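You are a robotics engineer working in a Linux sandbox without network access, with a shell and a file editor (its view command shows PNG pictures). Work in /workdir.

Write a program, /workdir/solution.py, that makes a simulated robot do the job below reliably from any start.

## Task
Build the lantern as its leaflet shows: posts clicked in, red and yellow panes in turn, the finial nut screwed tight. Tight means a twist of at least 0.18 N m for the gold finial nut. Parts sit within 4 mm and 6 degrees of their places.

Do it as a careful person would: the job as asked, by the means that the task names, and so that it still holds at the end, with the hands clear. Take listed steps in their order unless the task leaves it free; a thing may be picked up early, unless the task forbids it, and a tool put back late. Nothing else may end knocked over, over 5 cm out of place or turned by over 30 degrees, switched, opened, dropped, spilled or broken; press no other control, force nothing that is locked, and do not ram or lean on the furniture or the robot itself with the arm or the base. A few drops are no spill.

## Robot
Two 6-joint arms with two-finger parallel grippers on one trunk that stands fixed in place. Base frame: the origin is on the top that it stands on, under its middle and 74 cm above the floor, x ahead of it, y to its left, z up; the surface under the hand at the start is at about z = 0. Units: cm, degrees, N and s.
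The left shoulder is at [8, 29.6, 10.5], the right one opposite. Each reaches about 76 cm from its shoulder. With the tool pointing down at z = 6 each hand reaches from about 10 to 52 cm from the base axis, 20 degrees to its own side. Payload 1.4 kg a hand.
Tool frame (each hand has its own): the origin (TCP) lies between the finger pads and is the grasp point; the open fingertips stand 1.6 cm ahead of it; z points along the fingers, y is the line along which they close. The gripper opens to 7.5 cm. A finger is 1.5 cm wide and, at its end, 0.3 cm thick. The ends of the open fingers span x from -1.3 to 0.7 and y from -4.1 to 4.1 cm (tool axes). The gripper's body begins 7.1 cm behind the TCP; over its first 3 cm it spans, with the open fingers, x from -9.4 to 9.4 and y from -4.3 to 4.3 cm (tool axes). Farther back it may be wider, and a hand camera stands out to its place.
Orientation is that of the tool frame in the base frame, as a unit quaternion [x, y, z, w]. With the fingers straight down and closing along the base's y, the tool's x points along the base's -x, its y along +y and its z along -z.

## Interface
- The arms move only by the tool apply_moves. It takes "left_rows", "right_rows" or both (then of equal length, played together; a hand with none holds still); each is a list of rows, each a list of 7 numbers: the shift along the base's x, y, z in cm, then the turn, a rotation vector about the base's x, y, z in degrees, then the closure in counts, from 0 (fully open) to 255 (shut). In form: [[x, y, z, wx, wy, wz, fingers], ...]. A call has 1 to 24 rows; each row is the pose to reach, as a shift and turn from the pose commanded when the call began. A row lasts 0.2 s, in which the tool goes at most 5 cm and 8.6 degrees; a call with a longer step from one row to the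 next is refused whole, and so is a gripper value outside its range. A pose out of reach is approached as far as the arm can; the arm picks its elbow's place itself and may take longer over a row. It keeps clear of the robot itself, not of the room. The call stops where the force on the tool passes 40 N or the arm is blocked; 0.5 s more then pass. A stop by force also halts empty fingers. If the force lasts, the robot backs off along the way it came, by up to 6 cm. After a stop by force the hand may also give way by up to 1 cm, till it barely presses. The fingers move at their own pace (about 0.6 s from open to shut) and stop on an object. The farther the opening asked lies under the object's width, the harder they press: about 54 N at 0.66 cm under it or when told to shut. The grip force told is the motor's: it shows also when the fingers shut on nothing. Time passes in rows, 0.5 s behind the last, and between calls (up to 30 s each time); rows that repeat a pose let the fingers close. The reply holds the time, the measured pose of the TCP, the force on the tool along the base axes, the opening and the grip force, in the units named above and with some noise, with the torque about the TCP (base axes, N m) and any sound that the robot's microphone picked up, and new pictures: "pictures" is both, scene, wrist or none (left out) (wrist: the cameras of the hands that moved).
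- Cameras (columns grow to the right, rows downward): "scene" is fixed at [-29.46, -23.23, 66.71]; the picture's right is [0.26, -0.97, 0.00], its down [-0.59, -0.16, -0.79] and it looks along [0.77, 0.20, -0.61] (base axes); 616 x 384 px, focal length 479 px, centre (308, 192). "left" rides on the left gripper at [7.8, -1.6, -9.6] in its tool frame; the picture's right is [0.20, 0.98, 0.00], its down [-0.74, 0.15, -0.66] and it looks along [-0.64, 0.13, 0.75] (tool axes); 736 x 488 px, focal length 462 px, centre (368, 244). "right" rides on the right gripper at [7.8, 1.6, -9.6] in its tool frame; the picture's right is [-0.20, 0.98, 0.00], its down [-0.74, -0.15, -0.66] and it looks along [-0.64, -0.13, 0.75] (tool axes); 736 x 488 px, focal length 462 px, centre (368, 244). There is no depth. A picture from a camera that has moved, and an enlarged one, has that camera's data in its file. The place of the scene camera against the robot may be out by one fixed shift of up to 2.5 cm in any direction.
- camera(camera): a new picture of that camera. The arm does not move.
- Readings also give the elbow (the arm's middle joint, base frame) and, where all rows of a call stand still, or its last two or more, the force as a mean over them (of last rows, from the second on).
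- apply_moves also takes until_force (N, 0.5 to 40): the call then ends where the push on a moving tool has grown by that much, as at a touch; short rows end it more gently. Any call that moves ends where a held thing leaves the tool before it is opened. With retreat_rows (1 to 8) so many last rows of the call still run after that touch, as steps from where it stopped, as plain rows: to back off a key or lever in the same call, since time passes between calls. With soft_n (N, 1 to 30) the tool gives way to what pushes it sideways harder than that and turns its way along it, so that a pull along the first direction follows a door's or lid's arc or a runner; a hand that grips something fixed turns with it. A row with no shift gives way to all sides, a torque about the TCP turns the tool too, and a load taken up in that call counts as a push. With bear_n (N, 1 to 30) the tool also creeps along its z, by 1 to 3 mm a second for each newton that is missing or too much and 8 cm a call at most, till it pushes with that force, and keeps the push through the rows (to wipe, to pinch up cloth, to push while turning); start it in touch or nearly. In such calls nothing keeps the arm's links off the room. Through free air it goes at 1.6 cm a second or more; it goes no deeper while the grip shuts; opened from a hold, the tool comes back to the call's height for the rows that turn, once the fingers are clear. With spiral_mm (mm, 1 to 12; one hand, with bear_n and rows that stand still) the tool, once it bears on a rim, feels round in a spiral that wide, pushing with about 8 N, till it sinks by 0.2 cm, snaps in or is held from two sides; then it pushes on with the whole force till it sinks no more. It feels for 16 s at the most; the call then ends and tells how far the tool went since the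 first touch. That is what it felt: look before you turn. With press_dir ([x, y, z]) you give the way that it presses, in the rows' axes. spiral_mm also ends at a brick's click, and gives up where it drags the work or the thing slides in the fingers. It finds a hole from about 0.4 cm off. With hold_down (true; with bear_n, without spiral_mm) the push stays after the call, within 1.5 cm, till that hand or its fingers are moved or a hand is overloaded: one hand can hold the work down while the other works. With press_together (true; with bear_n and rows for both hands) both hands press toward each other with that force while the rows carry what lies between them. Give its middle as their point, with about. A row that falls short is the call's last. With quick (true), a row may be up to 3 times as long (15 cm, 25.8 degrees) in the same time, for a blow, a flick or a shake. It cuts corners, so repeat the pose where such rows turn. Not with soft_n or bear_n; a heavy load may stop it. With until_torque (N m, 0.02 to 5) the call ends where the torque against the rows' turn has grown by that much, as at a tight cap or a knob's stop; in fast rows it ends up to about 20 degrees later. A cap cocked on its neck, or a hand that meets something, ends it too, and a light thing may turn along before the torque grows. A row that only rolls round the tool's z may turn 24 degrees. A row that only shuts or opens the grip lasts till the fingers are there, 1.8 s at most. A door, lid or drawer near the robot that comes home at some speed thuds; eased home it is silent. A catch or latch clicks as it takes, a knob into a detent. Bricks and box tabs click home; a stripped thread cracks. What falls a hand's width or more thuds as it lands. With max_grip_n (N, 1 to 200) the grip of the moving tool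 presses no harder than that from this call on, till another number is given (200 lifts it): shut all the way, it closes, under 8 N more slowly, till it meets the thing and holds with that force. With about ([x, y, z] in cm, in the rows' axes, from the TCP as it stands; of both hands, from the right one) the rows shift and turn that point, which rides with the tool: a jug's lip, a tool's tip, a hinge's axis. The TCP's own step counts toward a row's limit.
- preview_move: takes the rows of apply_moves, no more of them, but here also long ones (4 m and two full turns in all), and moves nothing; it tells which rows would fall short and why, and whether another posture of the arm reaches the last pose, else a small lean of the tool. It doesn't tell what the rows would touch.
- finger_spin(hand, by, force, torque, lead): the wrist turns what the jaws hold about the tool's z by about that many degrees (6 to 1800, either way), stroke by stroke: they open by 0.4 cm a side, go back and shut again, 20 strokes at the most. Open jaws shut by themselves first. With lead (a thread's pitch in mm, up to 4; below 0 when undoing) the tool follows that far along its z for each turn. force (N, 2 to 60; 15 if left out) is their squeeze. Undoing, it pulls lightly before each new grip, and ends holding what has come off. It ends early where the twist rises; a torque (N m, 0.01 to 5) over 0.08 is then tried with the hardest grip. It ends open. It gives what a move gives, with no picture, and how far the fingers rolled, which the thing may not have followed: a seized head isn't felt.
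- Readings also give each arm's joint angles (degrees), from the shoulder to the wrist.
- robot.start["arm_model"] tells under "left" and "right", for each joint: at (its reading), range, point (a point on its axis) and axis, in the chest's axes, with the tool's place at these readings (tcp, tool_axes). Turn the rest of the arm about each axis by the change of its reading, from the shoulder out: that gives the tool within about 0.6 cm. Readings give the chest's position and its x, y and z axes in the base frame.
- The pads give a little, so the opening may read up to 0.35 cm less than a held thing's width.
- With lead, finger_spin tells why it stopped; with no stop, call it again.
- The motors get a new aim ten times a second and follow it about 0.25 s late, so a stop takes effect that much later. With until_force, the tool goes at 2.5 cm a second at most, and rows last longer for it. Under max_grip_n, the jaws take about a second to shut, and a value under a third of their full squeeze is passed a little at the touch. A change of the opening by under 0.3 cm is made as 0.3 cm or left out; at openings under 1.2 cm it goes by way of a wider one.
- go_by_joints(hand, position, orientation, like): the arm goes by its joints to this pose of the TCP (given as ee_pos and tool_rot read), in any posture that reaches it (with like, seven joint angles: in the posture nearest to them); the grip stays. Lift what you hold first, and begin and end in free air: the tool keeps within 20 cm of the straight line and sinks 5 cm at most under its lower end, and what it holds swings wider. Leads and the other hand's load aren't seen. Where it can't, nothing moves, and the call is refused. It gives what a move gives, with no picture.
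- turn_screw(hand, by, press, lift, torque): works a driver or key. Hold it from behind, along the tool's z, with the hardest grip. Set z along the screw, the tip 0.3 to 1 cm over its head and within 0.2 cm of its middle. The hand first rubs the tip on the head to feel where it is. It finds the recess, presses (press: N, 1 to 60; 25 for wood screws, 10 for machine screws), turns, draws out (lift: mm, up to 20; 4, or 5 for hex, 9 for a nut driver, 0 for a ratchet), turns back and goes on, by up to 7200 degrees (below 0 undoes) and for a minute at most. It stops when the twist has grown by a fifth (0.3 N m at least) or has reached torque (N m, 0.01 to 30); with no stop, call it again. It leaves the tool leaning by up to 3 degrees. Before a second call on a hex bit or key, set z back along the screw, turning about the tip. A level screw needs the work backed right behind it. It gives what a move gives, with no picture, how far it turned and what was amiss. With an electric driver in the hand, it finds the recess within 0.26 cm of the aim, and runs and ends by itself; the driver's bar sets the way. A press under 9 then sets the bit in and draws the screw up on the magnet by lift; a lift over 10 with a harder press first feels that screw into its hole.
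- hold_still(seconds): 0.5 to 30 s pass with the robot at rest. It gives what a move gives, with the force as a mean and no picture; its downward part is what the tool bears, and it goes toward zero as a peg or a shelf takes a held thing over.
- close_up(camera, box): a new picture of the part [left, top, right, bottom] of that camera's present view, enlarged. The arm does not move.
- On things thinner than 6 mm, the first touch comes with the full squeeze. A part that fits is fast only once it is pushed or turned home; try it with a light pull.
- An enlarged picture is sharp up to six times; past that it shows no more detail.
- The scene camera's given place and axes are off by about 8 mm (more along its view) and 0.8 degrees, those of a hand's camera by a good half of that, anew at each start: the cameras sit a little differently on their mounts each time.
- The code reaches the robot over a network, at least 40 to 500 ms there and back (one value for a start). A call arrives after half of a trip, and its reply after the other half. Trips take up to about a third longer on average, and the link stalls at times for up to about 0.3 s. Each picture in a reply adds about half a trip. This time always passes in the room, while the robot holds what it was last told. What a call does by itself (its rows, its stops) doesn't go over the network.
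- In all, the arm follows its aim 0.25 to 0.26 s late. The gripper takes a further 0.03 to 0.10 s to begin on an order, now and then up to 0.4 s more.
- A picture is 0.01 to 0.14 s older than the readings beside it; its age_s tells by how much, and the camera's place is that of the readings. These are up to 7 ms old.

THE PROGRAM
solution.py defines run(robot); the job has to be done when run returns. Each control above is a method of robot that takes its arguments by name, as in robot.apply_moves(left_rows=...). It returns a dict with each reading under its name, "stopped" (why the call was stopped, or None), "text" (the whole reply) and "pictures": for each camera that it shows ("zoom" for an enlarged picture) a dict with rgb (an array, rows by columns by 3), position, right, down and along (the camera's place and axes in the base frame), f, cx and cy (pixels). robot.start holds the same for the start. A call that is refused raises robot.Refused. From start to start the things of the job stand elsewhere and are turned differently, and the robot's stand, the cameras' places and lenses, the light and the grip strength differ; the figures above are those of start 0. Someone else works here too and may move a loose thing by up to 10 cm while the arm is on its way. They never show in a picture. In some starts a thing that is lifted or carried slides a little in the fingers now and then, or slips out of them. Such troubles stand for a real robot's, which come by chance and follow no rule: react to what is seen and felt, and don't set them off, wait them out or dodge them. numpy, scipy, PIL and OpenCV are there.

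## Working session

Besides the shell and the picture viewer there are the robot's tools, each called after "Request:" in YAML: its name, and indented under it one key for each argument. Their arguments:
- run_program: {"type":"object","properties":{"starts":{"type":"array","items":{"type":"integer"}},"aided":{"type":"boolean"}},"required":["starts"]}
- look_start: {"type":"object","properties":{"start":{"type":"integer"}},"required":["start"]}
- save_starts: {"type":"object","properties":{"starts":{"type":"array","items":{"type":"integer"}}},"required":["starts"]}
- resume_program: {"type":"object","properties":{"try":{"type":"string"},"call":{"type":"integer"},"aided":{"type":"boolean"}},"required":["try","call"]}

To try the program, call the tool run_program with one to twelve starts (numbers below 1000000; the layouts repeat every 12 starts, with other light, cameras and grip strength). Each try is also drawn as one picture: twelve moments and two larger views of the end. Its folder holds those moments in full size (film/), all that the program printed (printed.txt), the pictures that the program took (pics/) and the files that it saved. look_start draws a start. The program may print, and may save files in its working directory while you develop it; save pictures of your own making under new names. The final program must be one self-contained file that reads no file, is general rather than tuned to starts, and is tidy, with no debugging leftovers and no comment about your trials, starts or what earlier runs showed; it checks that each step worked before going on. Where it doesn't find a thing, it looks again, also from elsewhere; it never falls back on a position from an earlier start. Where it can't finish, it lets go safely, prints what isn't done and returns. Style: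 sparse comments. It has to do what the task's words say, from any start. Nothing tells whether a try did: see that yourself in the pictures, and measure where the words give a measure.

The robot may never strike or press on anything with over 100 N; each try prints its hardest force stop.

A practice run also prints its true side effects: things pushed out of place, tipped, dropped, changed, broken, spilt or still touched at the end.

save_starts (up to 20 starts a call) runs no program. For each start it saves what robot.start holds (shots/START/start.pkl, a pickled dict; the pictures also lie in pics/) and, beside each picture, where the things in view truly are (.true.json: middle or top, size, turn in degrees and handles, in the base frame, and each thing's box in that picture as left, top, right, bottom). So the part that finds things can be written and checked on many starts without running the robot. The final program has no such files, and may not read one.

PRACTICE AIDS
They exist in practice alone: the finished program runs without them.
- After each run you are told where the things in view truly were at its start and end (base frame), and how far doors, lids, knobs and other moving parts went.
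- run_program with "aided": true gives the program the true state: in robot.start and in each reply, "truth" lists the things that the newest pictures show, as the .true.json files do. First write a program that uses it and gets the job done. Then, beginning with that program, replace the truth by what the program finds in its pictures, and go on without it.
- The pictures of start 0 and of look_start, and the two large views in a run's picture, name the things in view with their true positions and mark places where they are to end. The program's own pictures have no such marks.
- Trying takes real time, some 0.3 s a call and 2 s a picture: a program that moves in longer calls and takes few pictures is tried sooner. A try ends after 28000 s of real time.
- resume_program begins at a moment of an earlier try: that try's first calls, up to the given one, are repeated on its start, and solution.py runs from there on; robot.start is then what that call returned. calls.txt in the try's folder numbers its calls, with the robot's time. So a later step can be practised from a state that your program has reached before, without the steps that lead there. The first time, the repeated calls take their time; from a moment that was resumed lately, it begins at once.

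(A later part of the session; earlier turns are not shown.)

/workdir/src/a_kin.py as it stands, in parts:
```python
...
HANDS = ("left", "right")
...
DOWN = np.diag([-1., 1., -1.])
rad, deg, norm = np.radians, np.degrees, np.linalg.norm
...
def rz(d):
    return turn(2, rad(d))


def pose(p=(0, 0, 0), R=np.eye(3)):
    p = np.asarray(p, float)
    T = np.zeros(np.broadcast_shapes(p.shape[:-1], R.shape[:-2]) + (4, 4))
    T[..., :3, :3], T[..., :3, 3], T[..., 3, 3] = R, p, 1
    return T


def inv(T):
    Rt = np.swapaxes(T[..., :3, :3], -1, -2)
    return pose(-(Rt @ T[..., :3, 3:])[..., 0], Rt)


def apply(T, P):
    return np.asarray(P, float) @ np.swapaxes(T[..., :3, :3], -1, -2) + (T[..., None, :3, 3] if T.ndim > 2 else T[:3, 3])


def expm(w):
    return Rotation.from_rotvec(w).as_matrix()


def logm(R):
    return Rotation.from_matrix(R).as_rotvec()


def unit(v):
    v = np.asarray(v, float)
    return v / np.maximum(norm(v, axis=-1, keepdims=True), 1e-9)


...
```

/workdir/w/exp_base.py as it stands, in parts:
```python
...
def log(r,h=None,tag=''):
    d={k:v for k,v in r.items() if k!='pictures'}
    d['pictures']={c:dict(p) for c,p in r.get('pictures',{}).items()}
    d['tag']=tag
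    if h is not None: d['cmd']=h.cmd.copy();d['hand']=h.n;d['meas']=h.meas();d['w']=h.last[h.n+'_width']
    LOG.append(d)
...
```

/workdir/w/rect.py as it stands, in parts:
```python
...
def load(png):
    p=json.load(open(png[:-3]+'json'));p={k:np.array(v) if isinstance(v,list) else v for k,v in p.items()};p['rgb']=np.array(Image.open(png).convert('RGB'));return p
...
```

View /workdir/w/a.png

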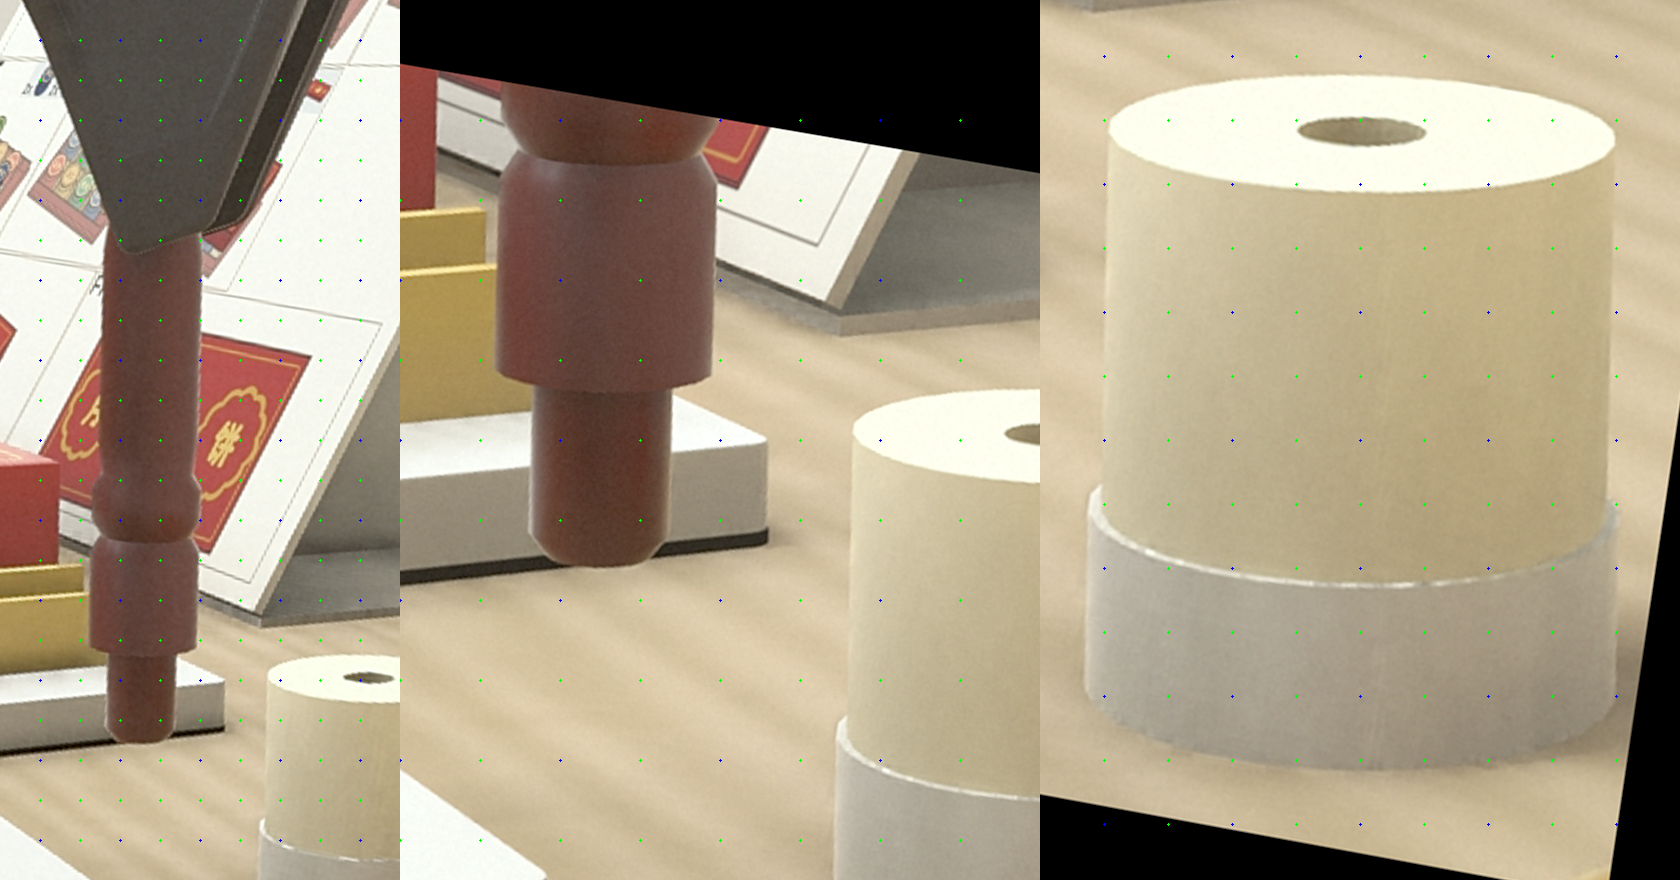

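```bash
cd /workdir; cat > src/b_shapes.py <<'E'


# ------------------------------------------------------------------ shapes

# Typical colour of each material; only the differences between them are used.
COLOUR = {
    "table": (190, 155, 105), "wood": (100, 48, 42), "hole": (35, 10, 8), "white": (205, 200, 190),
    "red": (180, 40, 30), "yellow": (205, 155, 30), "cream": (220, 205, 155), "grey": (175, 165, 150),
    "hand": (50, 48, 45), "unknown": (0, 0, 0)}
MATERIAL = {name: i for i, name in enumerate(COLOUR)}


class Piece:
    """A convex piece of a thing. Marks lie on a surface; quiet pieces only hide others."""

    def __init__(self, points, material, mark=False, quiet=False):
        self.points = P = np.asarray(points, float)
        self.material, self.mark, self.quiet = MATERIAL[material], mark, quiet
        hull = ConvexHull(P)
        self.planes = np.unique(np.round(hull.equations, 4), axis=0)
        face = np.repeat(np.arange(len(hull.simplices)), 3)
        other = hull.neighbors.ravel()
        n1, n2 = hull.equations[face, :3], hull.equations[other, :3]
        keep = (face < other) & ((n1 * n2).sum(1) < 0.99995)
        self.ends = hull.simplices[:, [[1, 2], [0, 2], [0, 1]]].reshape(-1, 2)[keep]
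        self.n1, self.n2 = n1[keep], n2[keep]
        self.centre = (P.min(0) + P.max(0)) / 2
        self.radius = norm(P - self.centre, axis=1).max()


def lathe(profile, n=24, at=(0, 0)):
    a = np.arange(n) * 2 * np.pi / n
    return np.array([(at[0] + r * np.cos(t), at[1] + r * np.sin(t), z) for z, r in profile for t in a])


def block(x, y, z0, z1, at=(0, 0)):
    return np.array([(at[0] + i * x / 2, at[1] + j * y / 2, z) for i in (-1, 1) for j in (-1, 1) for z in (z0, z1)])


def rounded(x, y, r, z0, z1):
    corner = lathe([(z0, r), (z1, r)], 8)
    return np.concatenate([corner + (i * (x / 2 - r), j * (y / 2 - r), 0) for i in (-1, 1) for j in (-1, 1)])


DIM = dict(deck=2.4, body=8.89, flange=9.4, flange_h=0.6, bevel=0.06, circle=7.25, socket=0.5, slot_x=5.24, slot_y=0.48,
           sunk=0.08, rod=0.4, rod_h=14.3, eave=9.4, eave_h=1.2, boss=1.78, boss_h=3.7, post_r=0.68, shaft=0.6, tenon=0.44,
           pane_x=5.1, pane_y=0.4, pane_h=9.1, ring0=2.07, ring1=1.97, ring_h0=1.4, ring_h=4.4,
           nut_r=1.4, nut_h=1.5, b0=0.7, b1=1.1, b1z=2.1, b2=1.1, b2z=2.6, b3=0.6, b3z=3.25, nut_top=3.7,
           prx=12., pry=19., nrx=16., nry=19., rack_h=2.0, rack_foot=0.15, pair=4.3,
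           f0x=0.5, f0b=-0.6, f0t=0.3, f1z=-0.6, f1x=0.7, f1t=0.65, f2z=-5.2, f2x=0.5, f2t=2.2, f3x=0.45, f3t=2.2,
           g1z=0.6, g1x=-1.6, g1y=0.0, g2x=-5., g2y=0.15, f0z=1.6)


def shapes(d):
    g = type("Sizes", (), d)
    b = g.bevel
    sockets = [g.circle * rz(60 * k)[:2, 0] for k in range(6)]
    slot = block(g.slot_y, g.slot_x, g.deck - g.sunk - 0.01, g.deck - g.sunk, (g.circle * np.cos(np.pi / 6), 0))
    post_places = [(x, y) for x in (-3.5, 3.5) for y in (-7, 0, 7)]
    pane_places = [(x, y) for x in (-g.pair, g.pair) for y in (-7.5, 0, 7.5)]
    out = {
        "base": [(lathe([(0, g.flange), (g.flange_h - b, g.flange), (g.flange_h, g.flange - b)], 6), "wood"),
                 (lathe([(0.3, g.body), (g.deck - b, g.body), (g.deck, g.body - b)], 6), "wood"),
                 (lathe([(g.deck, g.rod), (g.rod_h - 0.15, g.rod), (g.rod_h, g.rod - 0.12)], 16), "yellow")]
        + [(lathe([(g.deck - g.sunk - 0.01, g.socket), (g.deck - g.sunk, g.socket)], 16, c), "hole", True) for c in sockets]
        + [(slot @ rz(30 + 60 * k).T, "hole", True) for k in range(6)],
        "roof": [(lathe([(0, g.eave), (g.eave_h, g.eave)], 6), "wood"),
                 (lathe([(g.eave_h, g.eave), (g.eave_h + 0.3, 3)], 6), "red"),
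                 (lathe([(g.eave_h + 0.2, 5.5), (g.boss_h - 0.9, g.boss)], 6), "red", False, True),
                 (lathe([(g.eave_h + 1, g.boss), (g.boss_h - 0.02, g.boss)]), "red", False, True),
                 (lathe([(g.boss_h - 0.02, g.boss), (g.boss_h, g.boss)]), "yellow")],
        "post": [(lathe([(0, g.tenon - 0.14), (0.15, g.tenon), (1.2, g.tenon)], 16), "wood"),
                 (lathe([(1.2, g.post_r), (2.4, g.post_r), (2.6, g.shaft - 0.04)], 16), "wood"),
                 (lathe([(2.6, g.shaft - 0.04), (2.8, g.post_r), (3.05, g.post_r), (3.3, g.shaft)], 16), "wood"),
                 (lathe([(3.3, g.shaft), (6.9, g.shaft)], 16), "wood"),
                 (lathe([(6.9, g.shaft), (7.15, g.post_r), (7.4, g.post_r), (7.6, g.shaft - 0.04)], 16), "wood"),
                 (lathe([(7.6, g.shaft - 0.04), (7.8, g.post_r), (8.9, g.post_r), (9, g.post_r - 0.1)], 16), "wood")],
        "red": [(block(g.pane_x, g.pane_y, 0, g.pane_h), "red")],
        "yellow": [(block(g.pane_x, g.pane_y, 0, g.pane_h), "yellow")],
        "ring": [(lathe([(0, g.ring0), (g.ring_h0, g.ring0)]), "grey"),
                 (lathe([(g.ring_h0, g.ring1), (g.ring_h, g.ring1)]), "cream"),
                 (lathe([(g.ring_h, 0.5), (g.ring_h + 0.01, 0.5)], 16), "hole", True)],
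        "nut": [(lathe([(0, g.nut_r), (g.nut_h, g.nut_r)]), "yellow"),
                (lathe([(g.nut_h, g.b0), (g.b1z, g.b1), (g.b2z, g.b2), (g.b3z, g.b3), (g.nut_top, 0.05)]), "yellow")],
        "post rack": [(rounded(g.prx, g.pry, 0.4, g.rack_foot, g.rack_h), "white")],
        "pane rack": [(rounded(g.nrx, g.nry, 0.4, g.rack_foot, g.rack_h), "white")],
        "finger": [([(g.f0x, 0, g.f0z), (g.f0x, g.f0t, g.f0z), (g.f0b, 0, g.f0z), (g.f0b, g.f0t, g.f0z),
                     (g.g1x, g.g1y, g.g1z), (g.f1x, 0, g.f1z), (g.f1x, g.f1t, g.f1z), (-2.4, g.f1t, g.f1z)], "hand"),
                   ([(g.g1x, g.g1y, g.g1z), (g.f1x, 0, g.f1z), (g.f1x, g.f1t, g.f1z), (g.g2x, g.g2y, -2.6),
                     (-4.8, 1.0, -2.6), (g.f2x, g.f2t, g.f2z), (g.f3x, g.f3t, -6.5), (0.4, 0.4, -6.5),
                     (-6, 0.5, -6.5), (-6, 2, -6.5)], "hand")],
        "palm": [(block(10.4, 9, -9.2, -6.5, (-4.3, 0)), "unknown"), (block(11, 13, -7.2, -6.2, (-4.4, 0)), "unknown"),
                 (lathe([(-24, 3.6), (-9, 3.2)], 8, (-4.4, 0)), "unknown"),
                 (block(7, 1.2, -12.6, -11.3, (2, 0)), "unknown")],
        "lens": [(block(3.6, 3.6, -3.4, 0), "unknown")]}
    return out


SHAPE = {kind: [Piece(*p) for p in pieces] for kind, pieces in shapes(DIM).items()}
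E
cat > src/c_vision.py <<'E'


# ------------------------------------------------------------------ vision

def spread(cm, degrees):
    """Information matrix of a pose with these standard deviations."""
    return np.diag(1 / np.r_[np.ones(3) * cm, rad(np.ones(3) * degrees)] ** 2)


class Node:
    """A frame with an estimated pose T in its parent, and perhaps a shape."""

    def __init__(self, kind, T, parent=None):
        self.kind, self.T, self.parent = kind, np.array(T, float), parent
        self.pieces = SHAPE.get(kind, [])

    def world(self):
        return self.T if self.parent is None else self.parent.world() @ self.T

    def chain(self):
        return [self] + (self.parent.chain() if self.parent else [])

    def attach(self, parent):
        T = self.world()
        self.parent, self.T = parent, T if parent is None else inv(parent.world()) @ T

    @property
    def place(self):
        return self.world()[:3, 3]

    @property
    def axis(self):
        return self.world()[:3, 2]


def tone(rgb):
    """Brightness, redness and yellowness on a log scale, where a colour cast is only an offset."""
    v = np.log(np.asarray(rgb, np.float32) + 12)
    return np.stack([0.6 * v.mean(-1), v[..., 0] - v[..., 1], 0.7 * (v[..., 1] - v[..., 2])], -1)


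TONE = tone(list(COLOUR.values()))


class View:
    """A picture and the node of the camera that took it."""

    def __init__(self, picture, camera):
        self.camera, self.f = camera, picture["f"]
        self.centre = np.array([picture["cx"], picture["cy"]]) - 0.5
        self.rgb = cv2.GaussianBlur(np.asarray(picture["rgb"], np.float32), (0, 0), 0.7)
        self.size = np.array(self.rgb.shape[1::-1])
        self.tone = tone(self.rgb)

    def project(self, X):
        C = apply(inv(self.camera.world()), X)
        return self.centre + self.f * C[..., :2] / np.maximum(C[..., 2:], 0.1), C

    def rays(self, uv):
        d = np.concatenate([(uv - self.centre) / self.f, np.ones(np.shape(uv)[:-1] + (1,))], -1)
        return unit(d @ self.camera.world()[:3, :3].T)

    def on_level(self, uv, z):
        d, eye = self.rays(uv), self.camera.place
        return eye + d * (z - eye[2]) / np.minimum(d[..., 2:], -0.02)

    def inside(self, uv, margin=3):
        return ((uv > margin) & (uv < self.size - 1 - margin)).all(-1)


def sample(image, uv):
    uv = np.asarray(uv, np.float32)
    flat = uv.reshape(len(uv), -1, 2)
    return cv2.remap(image, flat, None, cv2.INTER_LINEAR, borderMode=cv2.BORDER_REPLICATE).reshape(uv.shape[:-1] + image.shape[2:])


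def cast(eye, rays, things):
    """For each ray the distance, material and index of the first thing it meets."""
    far = np.where(rays[:, 2] < -0.01, -eye[2] / np.minimum(rays[:, 2], -0.01) + 1.5, 1e3)
    material, who = np.full(len(rays), MATERIAL["table"]), np.full(len(rays), -1)
    for k, thing in enumerate(things):
        T = thing.world()
        o, d = (eye - T[:3, 3]) @ T[:3, :3], rays @ T[:3, :3]
        for piece in thing.pieces:
            to = piece.centre - o
            along = d @ to
            near = np.flatnonzero((to @ to - along ** 2 < piece.radius ** 2) & (along > -piece.radius))
            if not len(near):
                continue
            slope = d[near] @ piece.planes[:, :3].T
            t = -(piece.planes[:, :3] @ o + piece.planes[:, 3]) / np.where(np.abs(slope) < 1e-9, 1e-9, slope)
            enter, leave = np.where(slope < 0, t, -1e9).max(1), np.where(slope >= 0, t, 1e9).min(1)
            met = (enter < leave) & (enter > 0.5)
            enter = enter - 0.5 * piece.mark
            met &= enter < far[near]
            i = near[met]
            far[i], material[i], who[i] = enter[met], piece.material, k
    return far, material, who


class Outline:
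    """Points along the visible outlines of some things in a view, with the contrast expected at each."""

    def __init__(self, view, targets, things, gap=5.0):
        self.view, self.targets = view, targets
        eye = view.camera.place
        rows, self.tags = [], []
        for k, thing in enumerate(targets):
            T = thing.world()
            o = (eye - T[:3, 3]) @ T[:3, :3]
            for j, piece in enumerate(thing.pieces):
                if piece.quiet or piece.material == MATERIAL["unknown"]:
                    continue
                A, B = piece.points[piece.ends[:, 0]], piece.points[piece.ends[:, 1]]
                rim = np.flatnonzero(((o - A) * piece.n1).sum(1) * ((o - A) * piece.n2).sum(1) < 0)
                A, B = A[rim], B[rim]
                sight = (A + B) / 2 - o
                out = np.cross(B - A, sight)
                length = norm(out, axis=1) / (sight ** 2).sum(1) * view.f
                out = unit(out) * np.sign((out * (piece.n1 + piece.n2)[rim]).sum(1))[:, None]
                count = np.where(length < 1.5, 0, np.clip(np.round(length / gap), 1, 150)).astype(int)
                e = np.repeat(np.arange(len(rim)), count)
                s = (np.arange(len(e)) - np.repeat(np.cumsum(count) - count, count) + 0.5) / count[e]
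                rows.append(np.c_[A[e] + s[:, None] * (B - A)[e], out[e] @ T[:3, :3].T, np.full(len(e), k),
                                  np.full(len(e), piece.material), np.minimum(length[e] / count[e] / gap, 1),
                                  np.full(len(e), j), piece.ends[rim][e], s])
        rows = np.concatenate(rows)
        self.local, self.who = rows[:, :3], rows[:, 6].astype(int)
        uv, C = view.project(self.points())
        n = unit((rows[:, 3:6] @ view.camera.world()[:3, :3])[:, :2])
        ok = np.flatnonzero(view.inside(uv) & (C[:, 2] > 3))
        depth, own = norm(C[ok], axis=1), rows[ok, 7].astype(int)
        step = max(1.5, view.f / 600)
        far, material, _ = cast(eye, view.rays(np.concatenate([uv[ok] + s * step * n[ok] for s in (-0.7, 1, 2.5)])), things)
        far, material = far.reshape(3, -1), material.reshape(3, -1)
        contrast = TONE[own] - TONE[material[1]]
        seen = (material[0] == own) & (far[0] > depth - 6) & (far[1] > depth - 0.6) & (material[2] == material[1])
        seen &= (material[1] != MATERIAL["unknown"]) & (norm(contrast, axis=1) > 0.1)
        ok = ok[seen]
        self.local, self.who, self.normal, self.weight = self.local[ok], self.who[ok], n[ok], rows[ok, 8]
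        self.contrast, self.own, self.tags = contrast[seen], own[seen], rows[ok, 9:]
        self.uv, self.depth = uv[ok], C[ok, 2]

    def points(self):
        T = np.array([t.world() for t in self.targets])[self.who]
        return np.einsum("nij,nj->ni", T[:, :3, :3], self.local) + T[:, :3, 3]

    def strength(self, step):
        """How well a step in tone, from outside to inside, matches the expected one: 0 to 1."""
        size = norm(self.contrast, axis=1)[:, None]
        along = np.einsum("nkc,nc->nk", step, self.contrast) / size
        return np.clip(along / (0.45 * size), 0, 1) * np.clip(along / (norm(step, axis=2) + 1e-6), 0, 1) ** 2, along

    def search(self, reach, keep=3):
        """Offsets along the normal of the best few edges near each point, and their strengths."""
        s = np.arange(-reach - 5, reach + 6)
        tangent = self.normal[:, ::-1] * (1, -1)
        at = self.uv[:, None] + s[:, None] * self.normal[:, None]
        rgb = sum(sample(self.view.rgb, at + t * tangent[:, None]) for t in (-1.2, 0, 1.2)) / 3
        shade = tone(rgb)
        value, along = self.strength(shade[:, :-4] - shade[:, 4:])
        peak = np.zeros_like(value)
        peak[:, 1:-1] = (along[:, 1:-1] >= along[:, :-2]) & (along[:, 1:-1] > along[:, 2:])
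        value = (value + 0.02 * np.clip(along, 0, 2)) * peak * self.view.inside(at[:, 2:-2], 1)
        value[:, :3] = value[:, -3:] = 0
        best = np.argsort(-value, 1)[:, :keep]
        value = np.take_along_axis(value, best, 1)
        row = np.arange(len(best))[:, None, None]
        window = rgb[row, np.clip(best[..., None] + 2 + np.arange(-3, 4), 0, len(s) - 1)]
        jump = window[:, :, :2].mean(2) - window[:, :, -2:].mean(2)
        rise = np.einsum("nkwc,nkc->nkw", window[:, :, :-1] - window[:, :, 1:], jump)
        rise = np.clip(rise - 0.3 * rise.max(2, keepdims=True), 0, None) + 1e-6
        return s[best + 2] + rise @ (np.arange(6) - 2.5) / rise.sum(2), np.where(value > 0.15, value, 0)

    def best_shift(self, reach, pick=None):
        """The shift of the picture, up to reach pixels, that fits the outline best."""
        k = max(1, int(reach / 14))
        small = cv2.GaussianBlur(self.view.tone, (0, 0), 0.9 * k)
        s = np.arange(-reach, reach + 1, 1.5 * k)
        shifts = np.stack(np.meshgrid(s, s), -1).reshape(-1, 2)
        at, n = self.uv[:, None] + shifts, 1.8 * k * self.normal[:, None]
        value = self.strength(sample(small, at - n) - sample(small, at + n))[0]
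        score = self.weight @ np.where(self.view.inside(at), value, 0.25) / self.weight.sum()
        i = np.argmax(score - 0.06 * (shifts ** 2).sum(1) / reach ** 2)
        return shifts[i], score[i]


def twist_of(T):
    return np.r_[T[:3, 3], logm(T[:3, :3])]


class Fit:
    """Moves the free nodes till the outlines of the targets lie on the edges in the pictures.

    looks: (view, targets) pairs. free: for each node its expected pose and the information on it.
    """

    def __init__(self, looks, free, things):
        self.looks, self.free, self.things = looks, free, things
        self.nodes = list(free)

    def outlines(self, gap):
        found = [Outline(view, targets, self.things, gap) for view, targets in self.looks if targets]
        return [o for o in found if len(o.uv)]

    def slopes(self, o, normal):
        """Pixel positions, and how their offsets along the normal change with each free node."""
        X = o.points()
        uv, C = o.view.project(X)
        g = np.c_[normal, -(normal * C[:, :2]).sum(1) / C[:, 2]] * (o.view.f / C[:, 2:]) @ o.view.camera.world()[:3, :3].T
        J = np.zeros((len(X), len(self.nodes), 6))
        cameras = o.view.camera.chain()
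        for i, node in enumerate(self.nodes):
            sign = np.array([node in t.chain() for t in o.targets], float)[o.who] - (node in cameras)
            if sign.any():
                T = node.world()
                J[:, i] = sign[:, None] * np.c_[g @ T[:3, :3], np.cross(X - T[:3, 3], g) @ T[:3, :3]]
        return uv, J.reshape(len(X), -1)

    def step(self, terms):
        n = 6 * len(self.nodes)
        H, b = np.zeros((n, n)), np.zeros(n)
        for i, node in enumerate(self.nodes):
            T0, info = self.free[node]
            s = slice(6 * i, 6 * i + 6)
            D = inv(T0) @ node.T
            A = np.eye(6)
            A[:3, :3] = D[:3, :3]
            A[3:, 3:] = expm(logm(D[:3, :3]) / 2)
            H[s, s], b[s] = A.T @ info @ A, -A.T @ info @ twist_of(D)
        for J, miss, w in terms:
            H += J.T @ (J * w[:, None])
            b += J.T @ (w * miss)
        self.cov = np.linalg.inv(H)
        for node, d in zip(self.nodes, (self.cov @ b).reshape(-1, 6)):
            node.T = node.T @ pose(d[:3], expm(d[3:]))

    def share(self, o):
        """Weights such that a long outline does not count as endless evidence."""
        total = np.bincount(o.who, o.weight, len(o.targets))
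        return o.weight * np.minimum(1, 40 / np.maximum(total, 1))[o.who]

    def rough(self, cm):
        """Slides each view's outlines as a whole onto the picture."""
        jobs = [(o, o.uv + o.best_shift(np.clip(cm * o.view.f / np.median(o.depth), 8, 200))[0])
                for o in self.outlines(10.0)]
        for _ in range(3):
            terms = []
            for o, goal in jobs:
                for axis in np.eye(2):
                    uv, J = self.slopes(o, np.tile(axis, (len(goal), 1)))
                    terms.append((J, (goal - uv) @ axis, self.share(o) / (o.view.f / 15) ** 2))
            self.step(terms)
        return self

    def refine(self, cms=(0.8, 0.5, 0.25, 0.15)):
        for cm in cms:
            jobs = []
            for o in self.outlines(7.0 if cm > 0.3 else 5.0):
                scale = o.view.f / o.depth
                reach = int(np.clip(cm * np.median(scale), 4, 60))
                offset, value = o.search(reach)
                jobs.append((o, offset + (o.uv * o.normal).sum(1)[:, None], value, reach, np.hypot(0.5, 0.02 * scale)))
            for shrink in (0.6, 0.4, 0.3, 0.2):
                terms = []
                for o, goal, value, reach, noise in jobs:
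                    uv, J = self.slopes(o, o.normal)
                    miss = goal - (uv * o.normal).sum(1)[:, None]
                    width = np.maximum(shrink * reach, 1.5 * noise)[:, None]
                    like = value / (1 + (miss / width) ** 2) ** 2
                    k = np.argmax(like, 1)[:, None]
                    miss, like = np.take_along_axis(miss, k, 1)[:, 0], np.take_along_axis(like, k, 1)[:, 0]
                    terms.append((J, miss, self.share(o) * like * (1.5 / width[:, 0]) ** 2))
                self.step(terms)
        self.found = {}
        for o, goal, value, reach, noise in jobs:
            miss = goal - (o.view.project(o.points())[0] * o.normal).sum(1)[:, None]
            hit = ((np.abs(miss) < 2.5 * noise[:, None]) & (value > 0.25)).any(1)
            for k, thing in enumerate(o.targets):
                self.found[o.view, thing] = np.array([o.weight[(o.who == k) & hit].sum(), o.weight[o.who == k].sum()])
        self.jobs = jobs
        return self

    def support(self, things=None, view=None):
        """The share of the outline that lies on edges, and the outline's length in points."""
        hit, total = sum((n for (v, t), n in self.found.items()
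                          if (things is None or t in things) and view in (None, v)), np.zeros(2))
        return hit / max(total, 1e-6), total

    def doubt(self, node):
        i = 6 * self.nodes.index(node)
        return self.cov[i:i + 6, i:i + 6]
E
cat > w/dev.py <<'E'
import pickle,json,glob
from PIL import Image
def loadpng(png):
    p=json.load(open(png[:-3]+'json'));p={k:np.array(v) if isinstance(v,list) else v for k,v in p.items()};p['rgb']=np.array(Image.open(png).convert('RGB'));return p
def campose(p):
    return pose(p['position'],Rotation.from_matrix(np.array([p['right'],p['down'],p['along']]).T).as_matrix())
def draw(fit,view,S=1,gamma=.8):
    im=(255*(np.clip(view.rgb,0,255)/255)**gamma).astype(np.uint8);im=cv2.resize(im,None,fx=S,fy=S,interpolation=cv2.INTER_CUBIC)
    for o,goal,value,reach,noise in fit.jobs:
        if o.view is not view: continue
        uv=view.project(o.points())[0];miss=goal-(uv*o.normal).sum(1)[:,None]
        hit=((np.abs(miss)<2.5*noise[:,None])&(value>.25)).any(1)
        for u,h in zip(uv,hit):
            cv2.circle(im,tuple(np.round(((u+.5)*S-.5)*8).astype(int)),8,(0,255,0) if h else (0,0,255),-1,cv2.LINE_AA,3)
    return im
def grid(ims,cols,fn,sc=1):
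    h=max(i.shape[0] for i in ims);w=max(i.shape[1] for i in ims);rows=-(-len(ims)//cols)
    m=np.zeros((rows*h,cols*w,3),np.uint8)
    for k,i in enumerate(ims): m[k//cols*h:k//cols*h+i.shape[0],k%cols*w:k%cols*w+i.shape[1]]=i
    if sc!=1: m=cv2.resize(m,None,fx=sc,fy=sc,interpolation=cv2.INTER_AREA)
    Image.fromarray(m).save(fn)
def truth_nodes(things):
    out=[]
    for t in things:
        n=t['name'];c=np.array(t['centre']);R=rz(t['yaw'])
        k={'lantern base':'base','lantern roof':'roof','lantern post':'post','red lantern pane':'red','yellow lantern pane':'yellow','ring light':'ring','gold finial nut':'nut'}.get(n)
        if k and k!='nut': out.append(Node(k,pose([c[0],c[1],t['foot_top_z'][0]],R)))
    return out
E
cat > w/t1.py <<'E'
exec(open('src/a_kin.py').read()+open('src/b_shapes.py').read()+open('src/c_vision.py').read()+open('w/dev.py').read())
import time
# finger mount fits on start pictures
def handset(name,M,w):
    hand=Node('palm',np.eye(4));cam=Node('cam',M,hand)
    fs=[Node('finger',pose([0,s*w/2,0],np.diag([1.,s,1])),hand) for s in(1,-1)]
    hand.T=pose([0,0,100],DOWN)
    return hand,cam,fs
if __name__=='__main__':
  ims=[]
  for s in range(6):
    d=pickle.load(open(f'shots/{s}/start.pkl','rb'))
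    for c in HANDS:
        p=d['pictures'][c];Tt=pose(d[c+'_ee_pos'],Rotation.from_quat(d[c+'_tool_rot']).as_matrix())
        M=inv(Tt)@campose(p);hand,cam,fs=handset(c,M,d[c+'_width'])
        v=View(p,cam);t=time.time()
        f=Fit([(v,fs)],{cam:(M.copy(),spread(.4,.5))},[hand]+fs).rough(1.2).refine((.6,.4,.2,.1))
        print(s,c,np.round(M[:3,3],2),np.round(twist_of(inv(M)@cam.T)*[10,10,10,57,57,57],1),f.support(),round(time.time()-t,2))
        ims.append(draw(f,v))
  grid(ims[:6],3,'w/a.png',.85)
E
python3 w/t1.py
```

```text
0 left [ 7.83 -1.58 -9.69] [-0.2 -0.9  2.5  0.5  0.2 -0.6] (np.float64(0.5315923351057479), np.float64(200.1995712981706)) 0.03
0 right [ 7.87  1.68 -9.6 ] [ 2.   1.  -5.8  0.9 -0.6  0. ] (np.float64(0.5978515365457275), np.float64(190.8971936471752)) 0.03
1 left [ 7.77 -1.66 -9.7 ] [-4.8  2.2  1.5  0.7  0.1 -0.1] (np.float64(0.511799350081625), np.float64(201.21662722477643)) 0.03
1 right [ 7.82  1.58 -9.63] [ 8.5  1.6  7.5  0.6  0.3 -0. ] (np.float64(0.43919530735150525), np.float64(207.6240174974609)) 0.03
2 left [ 7.85 -1.64 -9.7 ] [-3.   2.2  2.3  0.7  0.1 -0.2] (np.float64(0.48670910999521944), np.float64(202.9069960870578)) 0.03
2 right [ 7.85  1.57 -9.67] [-3.3 -0.4  7.6  0.2 -0.2 -0.9] (np.float64(0.5950061017470244), np.float64(204.67096182745394)) 0.03
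3 left [ 7.88 -1.66 -9.7 ] [ 2.1  1.7  3.6  0.3  0.3 -1. ] (np.float64(0.5661884839076408), np.float64(196.8581972911096)) 0.03
3 right [ 7.87  1.61 -9.59] [-3.6 -3.2 -1.1  0.6 -0.   0.5] (np.float64(0.47154409904936084), np.float64(196.58183873235026)) 0.03
4 left [ 7.79 -1.57 -9.71] [-6.3  3.1 -3.   0.7  0.1 -0.1] (np.float64(0.529128903358733), np.float64(191.46398799890767)) 0.03
4 right [ 7.82  1.66 -9.6 ] [-4.8  2.  -0.1  0.4 -0.3 -0.1] (np.float64(0.4053149057019594), np.float64(192.8719690493942)) 0.03
5 left [ 7.77 -1.66 -9.71] [ 6.  -2.6 -0.5  0.9  0.5 -0.2] (np.float64(0.5139052798872256), np.float64(195.43098351419658)) 0.03
5 right [ 7.77  1.58 -9.6 ] [ 2.4 -0.3  3.   0.9  0.1  0.4] (np.float64(0.4705414405352611), np.float64(204.90362128453535)) 0.03
```

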